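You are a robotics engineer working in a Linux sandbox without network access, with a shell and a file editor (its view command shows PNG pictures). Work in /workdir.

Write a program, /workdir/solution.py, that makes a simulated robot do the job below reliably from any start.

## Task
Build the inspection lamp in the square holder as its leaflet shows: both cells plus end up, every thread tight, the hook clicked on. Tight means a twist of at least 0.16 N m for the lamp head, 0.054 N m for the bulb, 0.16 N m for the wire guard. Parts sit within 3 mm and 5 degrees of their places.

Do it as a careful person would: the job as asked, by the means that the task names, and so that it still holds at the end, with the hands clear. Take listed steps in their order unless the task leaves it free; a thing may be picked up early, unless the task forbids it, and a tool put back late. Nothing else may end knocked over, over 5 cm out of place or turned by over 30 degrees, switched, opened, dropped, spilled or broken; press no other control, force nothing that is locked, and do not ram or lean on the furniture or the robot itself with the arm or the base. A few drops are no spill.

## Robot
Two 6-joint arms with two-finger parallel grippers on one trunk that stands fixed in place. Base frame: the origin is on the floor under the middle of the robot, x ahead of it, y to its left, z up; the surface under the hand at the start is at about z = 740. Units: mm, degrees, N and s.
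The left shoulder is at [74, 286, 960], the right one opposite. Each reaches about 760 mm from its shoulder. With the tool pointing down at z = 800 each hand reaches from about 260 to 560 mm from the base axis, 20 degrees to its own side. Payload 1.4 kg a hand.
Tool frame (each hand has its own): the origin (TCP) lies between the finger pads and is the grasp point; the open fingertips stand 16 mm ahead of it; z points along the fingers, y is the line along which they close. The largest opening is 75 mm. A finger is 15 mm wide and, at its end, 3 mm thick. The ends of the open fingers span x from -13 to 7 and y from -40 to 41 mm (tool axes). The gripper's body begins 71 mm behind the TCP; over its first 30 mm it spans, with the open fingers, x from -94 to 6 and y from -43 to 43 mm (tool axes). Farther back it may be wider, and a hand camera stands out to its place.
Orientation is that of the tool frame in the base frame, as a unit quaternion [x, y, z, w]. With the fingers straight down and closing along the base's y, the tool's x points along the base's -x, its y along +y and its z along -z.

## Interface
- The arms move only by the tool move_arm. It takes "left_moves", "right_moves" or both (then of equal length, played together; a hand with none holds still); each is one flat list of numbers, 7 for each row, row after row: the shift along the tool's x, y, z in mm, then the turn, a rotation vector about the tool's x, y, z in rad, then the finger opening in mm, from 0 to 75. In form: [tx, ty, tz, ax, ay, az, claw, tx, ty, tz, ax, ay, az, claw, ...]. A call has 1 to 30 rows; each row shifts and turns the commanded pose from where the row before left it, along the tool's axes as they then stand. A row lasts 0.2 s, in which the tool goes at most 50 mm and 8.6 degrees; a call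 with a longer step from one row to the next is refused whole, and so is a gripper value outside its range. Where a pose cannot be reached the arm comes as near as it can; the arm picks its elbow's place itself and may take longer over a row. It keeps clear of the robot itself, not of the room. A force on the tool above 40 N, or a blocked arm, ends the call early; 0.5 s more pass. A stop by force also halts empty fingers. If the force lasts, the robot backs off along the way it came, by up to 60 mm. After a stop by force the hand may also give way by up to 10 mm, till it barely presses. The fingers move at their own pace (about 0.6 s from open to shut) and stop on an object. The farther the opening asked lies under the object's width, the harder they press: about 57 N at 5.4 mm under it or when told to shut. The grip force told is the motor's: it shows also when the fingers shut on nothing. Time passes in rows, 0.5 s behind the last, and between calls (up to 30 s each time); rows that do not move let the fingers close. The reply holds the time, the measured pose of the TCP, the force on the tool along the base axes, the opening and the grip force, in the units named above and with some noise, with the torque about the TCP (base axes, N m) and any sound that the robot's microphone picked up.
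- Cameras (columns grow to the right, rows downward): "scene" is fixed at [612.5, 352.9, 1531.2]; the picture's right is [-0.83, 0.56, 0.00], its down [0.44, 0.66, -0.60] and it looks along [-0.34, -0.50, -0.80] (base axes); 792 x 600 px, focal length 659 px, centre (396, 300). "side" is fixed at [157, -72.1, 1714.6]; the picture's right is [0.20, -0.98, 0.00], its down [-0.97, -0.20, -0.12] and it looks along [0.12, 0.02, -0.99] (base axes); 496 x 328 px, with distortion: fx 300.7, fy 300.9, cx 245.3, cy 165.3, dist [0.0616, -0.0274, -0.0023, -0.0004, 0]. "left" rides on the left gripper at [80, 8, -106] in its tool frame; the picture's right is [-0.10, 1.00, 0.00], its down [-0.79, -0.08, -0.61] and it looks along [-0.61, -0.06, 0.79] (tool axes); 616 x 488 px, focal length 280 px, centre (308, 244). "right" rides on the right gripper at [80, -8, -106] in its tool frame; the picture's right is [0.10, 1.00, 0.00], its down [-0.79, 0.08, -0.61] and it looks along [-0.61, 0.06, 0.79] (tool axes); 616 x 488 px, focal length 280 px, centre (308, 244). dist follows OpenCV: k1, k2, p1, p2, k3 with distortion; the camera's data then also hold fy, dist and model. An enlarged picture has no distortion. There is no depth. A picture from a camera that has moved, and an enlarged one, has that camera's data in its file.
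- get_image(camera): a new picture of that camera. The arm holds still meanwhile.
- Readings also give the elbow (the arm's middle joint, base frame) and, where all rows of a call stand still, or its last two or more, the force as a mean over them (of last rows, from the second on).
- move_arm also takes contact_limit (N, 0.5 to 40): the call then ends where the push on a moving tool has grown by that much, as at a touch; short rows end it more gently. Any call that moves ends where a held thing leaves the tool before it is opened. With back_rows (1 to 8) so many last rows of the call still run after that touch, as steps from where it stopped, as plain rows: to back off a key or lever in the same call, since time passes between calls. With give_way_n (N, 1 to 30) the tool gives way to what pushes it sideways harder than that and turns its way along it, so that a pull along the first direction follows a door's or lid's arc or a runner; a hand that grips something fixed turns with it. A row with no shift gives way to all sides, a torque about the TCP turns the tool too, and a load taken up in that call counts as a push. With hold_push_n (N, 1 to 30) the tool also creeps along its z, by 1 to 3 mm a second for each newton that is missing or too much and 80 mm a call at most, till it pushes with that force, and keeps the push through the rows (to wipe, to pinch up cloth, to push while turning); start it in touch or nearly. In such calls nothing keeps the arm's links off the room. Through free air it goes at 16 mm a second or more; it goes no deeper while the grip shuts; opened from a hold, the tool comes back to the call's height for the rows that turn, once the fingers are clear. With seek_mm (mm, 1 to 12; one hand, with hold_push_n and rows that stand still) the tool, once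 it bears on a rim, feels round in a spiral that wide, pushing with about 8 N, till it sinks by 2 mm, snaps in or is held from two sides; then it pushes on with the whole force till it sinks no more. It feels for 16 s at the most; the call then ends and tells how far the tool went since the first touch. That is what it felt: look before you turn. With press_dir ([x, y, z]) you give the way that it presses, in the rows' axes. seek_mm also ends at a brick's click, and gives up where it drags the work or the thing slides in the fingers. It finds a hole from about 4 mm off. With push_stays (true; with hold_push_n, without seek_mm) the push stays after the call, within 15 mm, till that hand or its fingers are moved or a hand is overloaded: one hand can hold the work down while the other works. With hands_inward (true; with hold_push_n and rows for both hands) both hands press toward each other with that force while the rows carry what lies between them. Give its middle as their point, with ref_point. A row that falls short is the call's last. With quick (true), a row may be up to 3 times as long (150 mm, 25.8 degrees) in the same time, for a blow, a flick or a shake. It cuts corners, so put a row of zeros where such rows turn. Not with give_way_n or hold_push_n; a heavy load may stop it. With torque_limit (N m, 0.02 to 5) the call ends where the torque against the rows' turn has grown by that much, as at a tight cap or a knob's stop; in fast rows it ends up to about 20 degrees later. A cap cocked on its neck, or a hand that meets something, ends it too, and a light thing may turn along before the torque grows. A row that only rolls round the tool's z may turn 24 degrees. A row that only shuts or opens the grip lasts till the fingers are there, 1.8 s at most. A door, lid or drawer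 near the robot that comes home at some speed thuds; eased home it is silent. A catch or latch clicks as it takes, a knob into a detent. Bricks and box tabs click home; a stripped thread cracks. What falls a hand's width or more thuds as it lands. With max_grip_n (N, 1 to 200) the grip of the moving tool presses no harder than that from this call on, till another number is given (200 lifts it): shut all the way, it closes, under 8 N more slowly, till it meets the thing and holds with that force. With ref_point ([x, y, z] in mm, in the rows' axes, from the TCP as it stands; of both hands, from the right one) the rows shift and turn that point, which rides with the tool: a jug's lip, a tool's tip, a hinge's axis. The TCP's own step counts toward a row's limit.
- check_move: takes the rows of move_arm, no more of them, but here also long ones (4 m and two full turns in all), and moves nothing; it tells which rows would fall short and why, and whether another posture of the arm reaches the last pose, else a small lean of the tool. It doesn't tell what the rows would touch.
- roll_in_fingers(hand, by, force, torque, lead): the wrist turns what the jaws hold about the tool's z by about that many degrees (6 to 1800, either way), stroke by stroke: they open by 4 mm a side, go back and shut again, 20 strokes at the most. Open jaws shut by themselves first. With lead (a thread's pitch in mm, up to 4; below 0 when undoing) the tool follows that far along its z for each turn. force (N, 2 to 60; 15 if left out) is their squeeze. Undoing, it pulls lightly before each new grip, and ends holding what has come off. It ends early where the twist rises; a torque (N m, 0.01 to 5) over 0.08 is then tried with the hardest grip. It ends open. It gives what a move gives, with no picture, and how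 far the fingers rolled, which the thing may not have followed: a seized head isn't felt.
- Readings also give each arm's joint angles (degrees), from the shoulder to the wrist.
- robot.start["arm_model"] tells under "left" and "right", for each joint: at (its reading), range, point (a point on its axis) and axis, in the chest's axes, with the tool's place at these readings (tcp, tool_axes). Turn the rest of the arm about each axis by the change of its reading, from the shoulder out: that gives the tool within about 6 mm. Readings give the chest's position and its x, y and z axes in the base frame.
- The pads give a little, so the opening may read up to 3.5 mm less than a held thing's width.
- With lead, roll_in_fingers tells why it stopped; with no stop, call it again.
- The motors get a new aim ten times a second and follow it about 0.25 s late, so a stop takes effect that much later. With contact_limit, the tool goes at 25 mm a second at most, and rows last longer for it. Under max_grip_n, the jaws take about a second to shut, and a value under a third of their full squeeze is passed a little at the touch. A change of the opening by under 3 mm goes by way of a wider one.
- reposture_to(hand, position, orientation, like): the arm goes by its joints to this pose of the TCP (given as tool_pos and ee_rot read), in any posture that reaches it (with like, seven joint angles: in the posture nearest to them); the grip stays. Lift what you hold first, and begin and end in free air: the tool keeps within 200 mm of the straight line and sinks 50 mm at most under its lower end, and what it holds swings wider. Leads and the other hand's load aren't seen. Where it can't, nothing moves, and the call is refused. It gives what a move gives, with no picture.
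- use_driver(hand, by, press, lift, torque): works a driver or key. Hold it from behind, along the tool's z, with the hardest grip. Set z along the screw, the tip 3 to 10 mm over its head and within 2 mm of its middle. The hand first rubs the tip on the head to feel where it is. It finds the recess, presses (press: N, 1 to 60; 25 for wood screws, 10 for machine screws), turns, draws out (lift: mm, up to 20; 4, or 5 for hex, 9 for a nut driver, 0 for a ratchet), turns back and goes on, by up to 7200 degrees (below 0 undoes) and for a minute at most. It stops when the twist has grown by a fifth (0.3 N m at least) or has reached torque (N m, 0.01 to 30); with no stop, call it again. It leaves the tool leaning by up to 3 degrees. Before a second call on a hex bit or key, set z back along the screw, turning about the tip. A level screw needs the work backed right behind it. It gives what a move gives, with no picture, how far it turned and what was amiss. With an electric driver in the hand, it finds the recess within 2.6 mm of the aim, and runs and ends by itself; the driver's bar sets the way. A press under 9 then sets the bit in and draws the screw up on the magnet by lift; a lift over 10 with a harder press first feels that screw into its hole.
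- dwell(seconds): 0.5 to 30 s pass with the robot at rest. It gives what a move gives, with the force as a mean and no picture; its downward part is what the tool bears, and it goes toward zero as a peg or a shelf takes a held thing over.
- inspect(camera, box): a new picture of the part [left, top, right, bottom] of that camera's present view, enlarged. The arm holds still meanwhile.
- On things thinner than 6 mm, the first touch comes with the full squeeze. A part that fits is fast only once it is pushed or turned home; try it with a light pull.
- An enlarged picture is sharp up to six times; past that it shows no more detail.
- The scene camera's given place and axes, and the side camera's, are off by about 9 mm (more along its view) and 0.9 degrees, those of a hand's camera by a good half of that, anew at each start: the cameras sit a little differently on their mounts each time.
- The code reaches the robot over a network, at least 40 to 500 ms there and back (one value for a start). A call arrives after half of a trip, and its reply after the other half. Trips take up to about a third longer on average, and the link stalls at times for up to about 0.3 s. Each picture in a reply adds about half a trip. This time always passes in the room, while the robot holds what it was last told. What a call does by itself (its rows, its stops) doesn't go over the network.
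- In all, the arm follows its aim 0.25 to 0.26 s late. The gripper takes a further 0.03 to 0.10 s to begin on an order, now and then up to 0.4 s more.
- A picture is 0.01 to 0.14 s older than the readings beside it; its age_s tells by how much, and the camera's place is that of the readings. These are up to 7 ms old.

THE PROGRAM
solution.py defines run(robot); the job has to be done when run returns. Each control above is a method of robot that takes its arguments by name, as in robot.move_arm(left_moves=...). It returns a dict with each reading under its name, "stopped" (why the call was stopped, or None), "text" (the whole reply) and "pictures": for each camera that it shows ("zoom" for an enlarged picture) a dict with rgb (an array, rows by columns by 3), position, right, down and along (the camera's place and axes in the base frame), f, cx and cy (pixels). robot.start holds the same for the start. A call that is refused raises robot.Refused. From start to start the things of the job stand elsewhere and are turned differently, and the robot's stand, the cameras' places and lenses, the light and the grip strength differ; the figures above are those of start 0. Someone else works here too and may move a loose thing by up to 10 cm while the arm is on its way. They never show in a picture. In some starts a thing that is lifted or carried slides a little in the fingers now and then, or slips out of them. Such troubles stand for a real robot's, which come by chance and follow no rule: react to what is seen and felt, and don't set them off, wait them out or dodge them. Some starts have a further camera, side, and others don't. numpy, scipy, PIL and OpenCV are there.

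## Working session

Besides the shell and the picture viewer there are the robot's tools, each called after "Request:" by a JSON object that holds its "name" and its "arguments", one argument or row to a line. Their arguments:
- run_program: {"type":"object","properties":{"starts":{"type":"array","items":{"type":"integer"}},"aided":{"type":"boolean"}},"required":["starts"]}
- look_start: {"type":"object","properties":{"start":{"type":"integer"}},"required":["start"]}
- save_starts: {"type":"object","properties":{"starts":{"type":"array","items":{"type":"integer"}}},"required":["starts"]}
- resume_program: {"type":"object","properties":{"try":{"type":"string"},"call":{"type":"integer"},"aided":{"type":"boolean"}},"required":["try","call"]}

Start 0 reads:
time_s: 0.0
left_tool_pos: [268.4, 48.5, 964.9]
left_ee_rot: [0.002, 1.0, -0.004, 0.0]
left_contact_force: [-0.1, -0.2, 0.3]
left_torque: [0.0, -0.01, 0.0]
left_gripper_width: 75.0
left_gripper_force: 0.0
left_joint angles: [44.8, 18.3, 0.0, 86.7, 74.7, 89.7, 44.6]
left_elbow: [132.9, 227.9, 1211.0]
right_tool_pos: [321.3, -225.7, 964.5]
right_ee_rot: [0.0, 1.0, 0.001, -0.005]
right_contact_force: [0.0, 0.1, -0.5]
right_torque: [0.0, -0.01, -0.02]
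right_gripper_width: 75.0
right_gripper_force: 0.1
right_joint angles: [13.5, 9.8, 0.0, 97.6, 73.2, 89.8, 13.5]
right_elbow: [122.9, -285.0, 1219.9]
chest position: [-0.1, 0.0, 960.0]
chest axes: [[1.0, 0.0, 0.0], [0.0, 1.0, 0.0], [0.0, 0.0, 1.0]]
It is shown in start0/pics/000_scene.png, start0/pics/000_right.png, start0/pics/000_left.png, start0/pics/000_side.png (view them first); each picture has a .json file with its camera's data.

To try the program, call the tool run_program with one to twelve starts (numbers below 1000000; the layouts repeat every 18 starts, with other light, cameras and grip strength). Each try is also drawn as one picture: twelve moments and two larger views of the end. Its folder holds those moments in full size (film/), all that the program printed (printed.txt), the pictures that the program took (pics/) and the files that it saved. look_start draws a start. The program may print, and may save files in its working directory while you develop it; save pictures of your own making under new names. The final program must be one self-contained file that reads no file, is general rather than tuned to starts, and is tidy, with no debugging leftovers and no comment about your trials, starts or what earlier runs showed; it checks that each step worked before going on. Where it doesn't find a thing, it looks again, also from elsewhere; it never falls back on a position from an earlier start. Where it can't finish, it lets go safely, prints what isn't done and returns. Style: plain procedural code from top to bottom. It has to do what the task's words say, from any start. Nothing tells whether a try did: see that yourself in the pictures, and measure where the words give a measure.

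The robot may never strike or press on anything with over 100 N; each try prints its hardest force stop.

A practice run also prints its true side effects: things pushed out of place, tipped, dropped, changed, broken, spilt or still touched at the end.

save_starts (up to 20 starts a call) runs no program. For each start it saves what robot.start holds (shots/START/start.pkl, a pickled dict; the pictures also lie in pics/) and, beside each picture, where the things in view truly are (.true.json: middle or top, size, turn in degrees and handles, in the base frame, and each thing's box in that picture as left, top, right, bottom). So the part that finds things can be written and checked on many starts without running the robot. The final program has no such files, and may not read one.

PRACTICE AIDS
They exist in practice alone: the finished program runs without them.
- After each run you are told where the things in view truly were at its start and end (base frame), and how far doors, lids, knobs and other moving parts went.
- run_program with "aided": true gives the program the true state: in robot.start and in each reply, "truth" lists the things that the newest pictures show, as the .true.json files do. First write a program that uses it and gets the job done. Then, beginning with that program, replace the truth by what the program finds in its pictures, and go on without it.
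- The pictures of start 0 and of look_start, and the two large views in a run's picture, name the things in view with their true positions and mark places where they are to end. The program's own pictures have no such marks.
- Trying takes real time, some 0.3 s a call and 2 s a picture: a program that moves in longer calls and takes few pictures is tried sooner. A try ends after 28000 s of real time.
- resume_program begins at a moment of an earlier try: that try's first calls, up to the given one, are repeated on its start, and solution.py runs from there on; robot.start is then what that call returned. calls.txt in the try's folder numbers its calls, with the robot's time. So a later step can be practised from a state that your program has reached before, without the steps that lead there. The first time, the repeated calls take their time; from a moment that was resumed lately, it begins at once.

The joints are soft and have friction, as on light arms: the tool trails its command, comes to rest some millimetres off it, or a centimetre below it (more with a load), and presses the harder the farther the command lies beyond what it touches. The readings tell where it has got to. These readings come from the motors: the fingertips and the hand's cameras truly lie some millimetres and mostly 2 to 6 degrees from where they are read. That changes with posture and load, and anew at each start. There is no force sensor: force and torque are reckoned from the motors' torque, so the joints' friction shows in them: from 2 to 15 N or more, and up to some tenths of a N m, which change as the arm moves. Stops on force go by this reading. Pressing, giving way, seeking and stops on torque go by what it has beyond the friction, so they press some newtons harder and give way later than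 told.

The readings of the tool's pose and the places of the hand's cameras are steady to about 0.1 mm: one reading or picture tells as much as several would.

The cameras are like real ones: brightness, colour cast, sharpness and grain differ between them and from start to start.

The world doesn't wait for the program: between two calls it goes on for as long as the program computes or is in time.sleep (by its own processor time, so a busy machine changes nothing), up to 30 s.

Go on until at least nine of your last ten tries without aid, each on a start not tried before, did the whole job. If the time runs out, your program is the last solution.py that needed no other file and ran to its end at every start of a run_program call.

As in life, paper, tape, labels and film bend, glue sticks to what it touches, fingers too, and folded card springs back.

```bash
cd /workdir; ls -laR . | head -50; nproc; free -g; python3 -c "import cv2, scipy, numpy; print(cv2.__version__, scipy.__version__, numpy.__version__)"; pip list 2>/dev/null | head -80
```

```text
.:
total 16
drwxr-xr-x  4 agent agent 4096 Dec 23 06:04 .
drwxr-xr-x 22 root  root  4096 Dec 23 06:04 ..
drwxr-xr-x  2 agent agent 4096 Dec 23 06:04 pics
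drwxr-xr-x  3 agent agent 4096 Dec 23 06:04 start0

./pics:
total 8
drwxr-xr-x 2 agent agent 4096 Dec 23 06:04 .
drwxr-xr-x 4 agent agent 4096 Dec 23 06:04 ..

./start0:
total 12
drwxr-xr-x 3 agent agent 4096 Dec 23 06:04 .
drwxr-xr-x 4 agent agent 4096 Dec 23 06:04 ..
drwxr-xr-x 2 agent agent 4096 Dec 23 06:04 pics

./start0/pics:
total 1740
drwxr-xr-x 2 agent agent   4096 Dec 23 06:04 .
drwxr-xr-x 3 agent agent   4096 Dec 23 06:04 ..
-rw-r--r-- 1 agent agent    196 Jan  1  1970 000_left.json
-rw-r--r-- 1 agent agent 391882 Jan  1  1970 000_left.png
-rw-r--r-- 1 agent agent    195 Jan  1  1970 000_right.json
-rw-r--r-- 1 agent agent 409923 Jan  1  1970 000_right.png
-rw-r--r-- 1 agent agent    194 Jan  1  1970 000_scene.json
-rw-r--r-- 1 agent agent 675586 Jan  1  1970 000_scene.png
-rw-r--r-- 1 agent agent    276 Jan  1  1970 000_side.json
-rw-r--r-- 1 agent agent 271255 Jan  1  1970 000_side.png
2
               total        used        free      shared  buff/cache   available
Mem:               3           0           3           0           0           3
Swap:              0           0           0
4.12.0 1.16.1 2.3.5
```

View /workdir/start0/pics/000_scene.png

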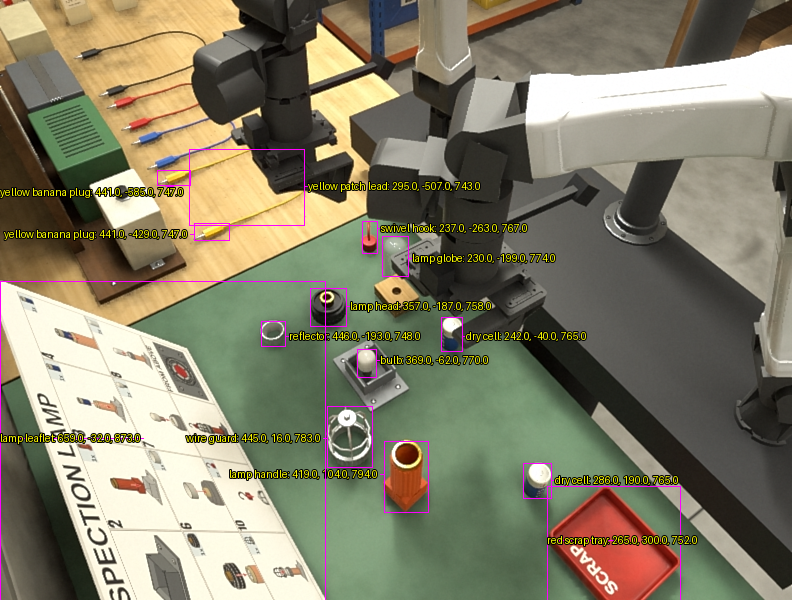

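View /workdir/start0/pics/000_right.png

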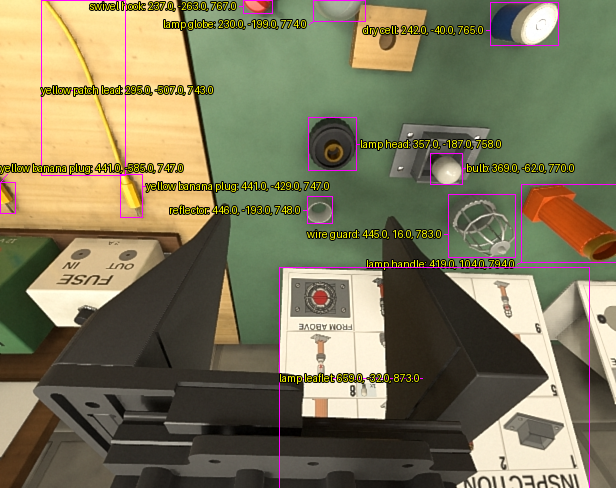

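View /workdir/start0/pics/000_left.png

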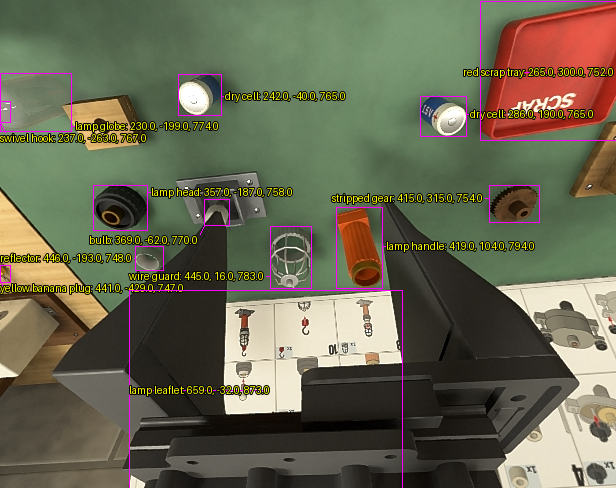

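View /workdir/start0/pics/000_side.png

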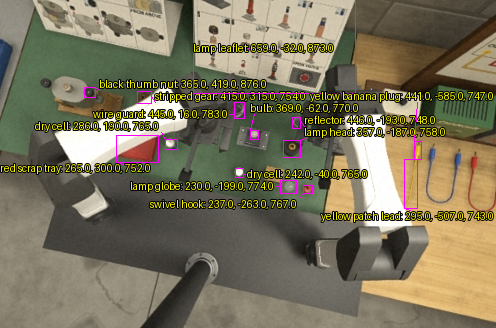

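Request:
{"name": "save_starts", "arguments": {
  "starts": [0,1,2,3,4,5,6,7,8,9,10,11,12,13,14,15,16,17]
}}

```text
shots/0: start.pkl, pics/000_scene.true.json, pics/000_right.true.json, pics/000_left.true.json, pics/000_side.true.json
shots/1: start.pkl, pics/000_scene.true.json, pics/000_right.true.json, pics/000_left.true.json, pics/000_side.true.json
shots/2: start.pkl, pics/000_scene.true.json, pics/000_right.true.json, pics/000_left.true.json, pics/000_side.true.json
shots/3: start.pkl, pics/000_scene.true.json, pics/000_right.true.json, pics/000_left.true.json, pics/000_side.true.json
shots/4: start.pkl, pics/000_scene.true.json, pics/000_right.true.json, pics/000_left.true.json, pics/000_side.true.json
shots/5: start.pkl, pics/000_scene.true.json, pics/000_right.true.json, pics/000_left.true.json, pics/000_side.true.json
shots/6: start.pkl, pics/000_scene.true.json, pics/000_right.true.json, pics/000_left.true.json, pics/000_side.true.json
shots/7: start.pkl, pics/000_scene.true.json, pics/000_right.true.json, pics/000_left.true.json, pics/000_side.true.json
shots/8: start.pkl, pics/000_scene.true.json, pics/000_right.true.json, pics/000_left.true.json, pics/000_side.true.json
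shots/9: start.pkl, pics/000_scene.true.json, pics/000_right.true.json, pics/000_left.true.json, pics/000_side.true.json
shots/10: start.pkl, pics/000_scene.true.json, pics/000_right.true.json, pics/000_left.true.json, pics/000_side.true.json
shots/11: start.pkl, pics/000_scene.true.json, pics/000_right.true.json, pics/000_left.true.json, pics/000_side.true.json
shots/12: start.pkl, pics/000_scene.true.json, pics/000_right.true.json, pics/000_left.true.json, pics/000_side.true.json
shots/13: start.pkl, pics/000_scene.true.json, pics/000_right.true.json, pics/000_left.true.json, pics/000_side.true.json
shots/14: start.pkl, pics/000_scene.true.json, pics/000_right.true.json, pics/000_left.true.json, pics/000_side.true.json
shots/15: start.pkl, pics/000_scene.true.json, pics/000_right.true.json, pics/000_left.true.json, pics/000_side.true.json
shots/16: start.pkl, pics/000_scene.true.json, pics/000_right.true.json, pics/000_left.true.json, pics/000_side.true.json
shots/17: start.pkl, pics/000_scene.true.json, pics/000_right.true.json, pics/000_left.true.json, pics/000_side.true.json
```

```bash
cd /workdir; cat start0/pics/*.json
```

```text
{"position": [188.4, 57.3, 1072.0], "right": [0.0997, 0.995, -0.0074], "down": [0.7868, -0.0743, 0.6128], "along": [0.6092, -0.0669, -0.7902], "f": 279.7, "cx": 308.0, "cy": 244.0, "age_s": 0.094}{"position": [242.1, -234.1, 1071.2], "right": [-0.0981, 0.9951, 0.0034], "down": [0.7935, 0.0762, 0.6038], "along": [0.6006, 0.062, -0.7971], "f": 279.7, "cx": 308.0, "cy": 244.0, "age_s": 0.11}{"position": [612.5, 352.9, 1531.2], "right": [-0.8309, 0.5564, 0.0], "down": [0.4443, 0.6635, -0.602], "along": [-0.335, -0.5002, -0.7985], "f": 658.6, "cx": 396.0, "cy": 300.0, "age_s": 0.109}{"position": [157.0, -72.1, 1714.6], "right": [0.1984, -0.9801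, 0.0], "down": [-0.9725, -0.1968, -0.1242], "along": [0.1218, 0.0246, -0.9923], "f": 300.7, "cx": 245.3, "cy": 165.3, "fy": 300.9, "dist": [0.0616, -0.0274, -0.0023, -0.0004, 0], "model": "radial", "age_s": 0.107}
```

```bash
cd /workdir; ls shots/0 shots/0/pics; cat shots/0/pics/000_scene.true.json; echo; python3 -c "
import pickle
d=pickle.load(open('shots/0/start.pkl','rb'))
for k,v in d.items():
    if k=='pictures':
        for c,p in v.items(): print(c,{a:(b if a!='rgb' else b.shape) for a,b in p.items()})
    else: print(k,':',v)
"
```

```text
shots/0:
pics
start.pkl

shots/0/pics:
000_left.json
000_left.png
000_left.true.json
000_right.json
000_right.png
000_right.true.json
000_scene.json
000_scene.png
000_scene.true.json
000_side.json
000_side.png
000_side.true.json
{"time_s": 0.0, "things": [{"name": "lamp handle", "centre": [419.0, 104.0, 794.0], "size": [38.0, 38.0, 109.0], "yaw": 10.0, "tilt": 0, "foot_top_z": [740.0, 849.0], "box": [384, 441, 428, 512]}, {"name": "dry cell", "centre": [286.0, 190.0, 765.0], "size": [26.0, 26.0, 50.0], "yaw": 165.0, "tilt": 0, "foot_top_z": [740.0, 790.0], "box": [523, 463, 551, 498]}, {"name": "dry cell", "centre": [242.0, -40.0, 765.0], "size": [26.0, 26.0, 50.0], "yaw": 84.0, "tilt": 0, "foot_top_z": [740.0, 790.0], "box": [441, 317, 462, 351]}, {"name": "reflector", "centre": [446.0, -193.0, 748.0], "size": [32.0, 32.0, 16.0], "yaw": 178.0, "tilt": 0, "foot_top_z": [740.0, 756.0], "box": [261, 321, 285, 346]}, {"name": "lamp globe", "centre": [230.0, -199.0, 774.0], "size": [38.0, 38.0, 68.0], "yaw": -81.0, "tilt": 0, "foot_top_z": [740.0, 808.0], "box": [382, 236, 408, 276]}, {"name": "lamp head", "centre": [357.0, -187.0, 758.0], "size": [52.0, 52.0, 36.0], "yaw": 163.0, "tilt": 0, "foot_top_z": [740.0, 776.0], "box":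 [310, 288, 346, 326]}, {"name": "bulb", "centre": [369.0, -62.0, 770.0], "size": [25.0, 25.0, 51.0], "yaw": 43.0, "tilt": 0, "foot_top_z": [745.0, 796.0], "box": [357, 349, 376, 377]}, {"name": "wire guard", "centre": [445.0, 16.0, 783.0], "size": [57.0, 57.0, 87.0], "yaw": -174.0, "tilt": 0, "foot_top_z": [740.0, 827.0], "box": [327, 406, 372, 467]}, {"name": "swivel hook", "centre": [237.0, -263.0, 767.0], "size": [29.0, 24.0, 55.0], "yaw": 57.0, "tilt": 0, "foot_top_z": [740.0, 795.0], "box": [362, 221, 377, 253]}, {"name": "yellow banana plug", "centre": [441.0, -429.0, 747.0], "size": [15.0, 15.0, 50.0], "yaw": 90.0, "tilt": 90, "foot_top_z": [739.0, 755.0], "box": [194, 223, 229, 240]}, {"name": "red scrap tray", "centre": [265.0, 300.0, 752.0], "size": [115.0, 100.0, 25.0], "yaw": -87.0, "tilt": 0, "foot_top_z": [740.0, 765.0], "box": [547, 486, 680, 600]}, {"name": "yellow patch lead", "centre": [295.0, -507.0, 743.0], "corners": [[232.0, -455.0, 742.0], [235.0, -564.0, 742.0], [408.0, -585.0, 747.0], [408.0, -429.0, 747.0]], "top_z": 747.0, "box": [189, 149, 304, 225]}, {"name": "stripped gear", "centre": [415.0, 315.0, 754.0], "size": [51.0, 51.0, 28.0], "yaw": -90.0, "tilt": 0, "foot_top_z": [740.0, 768.0]}, {"name": "black thumb nut", "centre": [365.0, 419.0, 876.0], "size": [26.0, 26.0, 15.0], "yaw": -90.0, "tilt": 0, "foot_top_z": [868.0, 883.0]}, {"name": "lamp leaflet", "centre": [659.0, -32.0, 873.0], "size": [420.0, 193.0, 265.0], "yaw": -91.0, "tilt": 0, "foot_top_z": [740.0, 1005.0], "box": [0, 281, 325, 600]}, {"name": "yellow banana plug", "centre": [441.0, -585.0, 747.0], "size": [15.0, 15.0, 50.0], "yaw": 90.0, "tilt": 90, "foot_top_z": [739.0, 755.0], "box": [157, 170, 190, 185]}]}
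stopped : None
text : time_s: 0.0
left_tool_pos: [268.4, 48.5, 964.9]
left_ee_rot: [0.002, 1.0, -0.004, 0.0]
left_contact_force: [-0.1, -0.2, 0.3]
left_torque: [0.0, -0.01, 0.0]
left_gripper_width: 75.0
left_gripper_force: 0.0
left_joint angles: [44.8, 18.3, 0.0, 86.7, 74.7, 89.7, 44.6]
left_elbow: [132.9, 227.9, 1211.0]
right_tool_pos: [321.3, -225.7, 964.5]
right_ee_rot: [0.0, 1.0, 0.001, -0.005]
right_contact_force: [0.0, 0.1, -0.5]
right_torque: [0.0, -0.01, -0.02]
right_gripper_width: 75.0
right_gripper_force: 0.1
right_joint angles: [13.5, 9.8, 0.0, 97.6, 73.2, 89.8, 13.5]
right_elbow: [122.9, -285.0, 1219.9]
chest position: [-0.1, 0.0, 960.0]
chest axes: [[1.0, 0.0, 0.0], [0.0, 1.0, 0.0], [0.0, 0.0, 1.0]]
time_s : 0.0
left_tool_pos : [268.4, 48.5, 964.9]
left_ee_rot : [0.002, 1.0, -0.004, 0.0]
left_contact_force : [-0.1, -0.2, 0.3]
left_torque : [0.0, -0.01, 0.0]
left_gripper_width : 75.0
left_gripper_force : 0.0
left_joint angles : [44.8, 18.3, 0.0, 86.7, 74.7, 89.7, 44.6]
left_elbow : [132.9, 227.9, 1211.0]
right_tool_pos : [321.3, -225.7, 964.5]
right_ee_rot : [0.0, 1.0, 0.001, -0.005]
right_contact_force : [0.0, 0.1, -0.5]
right_torque : [0.0, -0.01, -0.02]
right_gripper_width : 75.0
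right_gripper_force : 0.1
right_joint angles : [13.5, 9.8, 0.0, 97.6, 73.2, 89.8, 13.5]
right_elbow : [122.9, -285.0, 1219.9]
chest position : [-0.1, 0.0, 960.0]
chest axes : [[1.0, 0.0, 0.0], [0.0, 1.0, 0.0], [0.0, 0.0, 1.0]]
scene {'position': array([ 612.5,  352.9, 1531.2]), 'right': array([-0.8309,  0.5564,  0.    ]), 'down': array([ 0.4443,  0.6635, -0.602 ]), 'along': array([-0.335 , -0.5002, -0.7985]), 'f': 658.6, 'cx': 396.0, 'cy': 300.0, 'age_s': 0.109, 'rgb': (600, 792, 3)}
right {'position': array([ 242.1, -234.1, 1071.2]), 'right': array([-0.0981,  0.9951,  0.0034]), 'down': array([0.7935, 0.0762, 0.6038]), 'along': array([ 0.6006,  0.062 , -0.7971]), 'f': 279.7, 'cx': 308.0, 'cy': 244.0, 'age_s': 0.11, 'rgb': (488, 616, 3)}
left {'position': array([ 188.4,   57.3, 1072. ]), 'right': array([ 0.0997,  0.995 , -0.0074]), 'down': array([ 0.7868, -0.0743,  0.6128]), 'along': array([ 0.6092, -0.0669, -0.7902]), 'f': 279.7, 'cx': 308.0, 'cy': 244.0, 'age_s': 0.094, 'rgb': (488, 616, 3)}
side {'position': array([ 157. ,  -72.1, 1714.6]), 'right': array([ 0.1984, -0.9801,  0.    ]), 'down': array([-0.9725, -0.1968, -0.1242]), 'along': array([ 0.1218,  0.0246, -0.9923]), 'f': 300.7, 'cx': 245.3, 'cy': 165.3, 'fy': 300.9, 'dist': array([ 0.0616, -0.0274, -0.0023, -0.0004,  0.    ]), 'model': 'radial', 'age_s': 0.107, 'rgb': (328, 496, 3)}
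arm_model : {'left': {'at': [44.75, 18.3, 0.0, 86.69, 74.66, 89.67, 44.58], 'range': [[-148.0, 173.0], [-88.0, 118.0], [0.0, 0.0], [2.0, 175.0], [-88.0, 88.0], [2.0, 178.0], [-118.0, 118.0]], 'point': [[60.0, 300.0, -40.9], [74.2, 285.9, 0.0], [74.2, 285.9, 0.0], [133.1, 227.5, 250.6], [312.1, 50.0, 245.2], [340.5, 21.9, 171.4], [312.5, 49.4, 135.9]], 'axis': [[0.0, 0.0, -1.0], [0.7041, 0.7101, 0.0], [0.0, 0.0, 0.0], [0.7041, 0.7101, 0.0], [0.7041, 0.7101, 0.0], [0.7101, -0.704, 0.006], [-0.0002, 0.0083, 1.0]], 'slides': [False, False, False, False, False, False, False], 'tcp': [268.5, 48.4, 4.9], 'tool_axes': [[-1.0, 0.003, -0.0002], [0.003, 1.0, -0.0083], [0.0002, -0.0083, -1.0]]}, 'right': {'at': [13.54, 9.78, 0.0, 97.57, 73.2, 89.76, 13.54], 'range': [[-148.0, 173.0], [-88.0, 118.0], [0.0, 0.0], [2.0, 175.0], [-88.0, 88.0], [2.0, 178.0], [-118.0, 118.0]], 'point': [[60.0, -300.0, -40.9], [79.4, -295.3, 0.0], [79.4, -295.3, 0.0], [123.0, -284.8, 260.2], [367.8, -225.8, 244.4], [405.5, -216.8, 170.0], [366.7, -226.0, 135.1]], 'axis': [[0.0, 0.0, 1.0], [-0.2342, 0.9722, 0.0], [0.0, 0.0, 0.0], [-0.2342, 0.9722, 0.0], [-0.2342, 0.9722, 0.0], [-0.9722, -0.2341, 0.0097], [-0.0104, 0.0017, -0.9999]], 'slides': [False, False, False, False, False, False, False], 'tcp': [321.4, -225.8, 4.5], 'tool_axes': [[-0.9999, -0.0001, 0.0104], [-0.0001, 1.0, 0.0017], [-0.0104, 0.0017, -0.9999]]}}
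```

```bash
cd /workdir; python3 -c "
import cv2,numpy as np
for g in range(3):
    ims=[cv2.imread(f'shots/{i}/pics/000_scene.png') for i in range(g*6,g*6+6)]
    print([i.shape for i in ims])
    ims=[cv2.resize(i,(792,600)) for i in ims]
    cv2.imwrite(f'pics/m{g}.png',np.vstack([np.hstack(ims[:2]),np.hstack(ims[2:4]),np.hstack(ims[4:])]))
"
```

```text
[(600, 792, 3), (600, 792, 3), (600, 792, 3), (600, 792, 3), (600, 792, 3), (600, 792, 3)]
[(600, 792, 3), (600, 792, 3), (600, 792, 3), (600, 792, 3), (600, 792, 3), (600, 792, 3)]
[(600, 792, 3), (600, 792, 3), (600, 792, 3), (600, 792, 3), (600, 792, 3), (600, 792, 3)]
```

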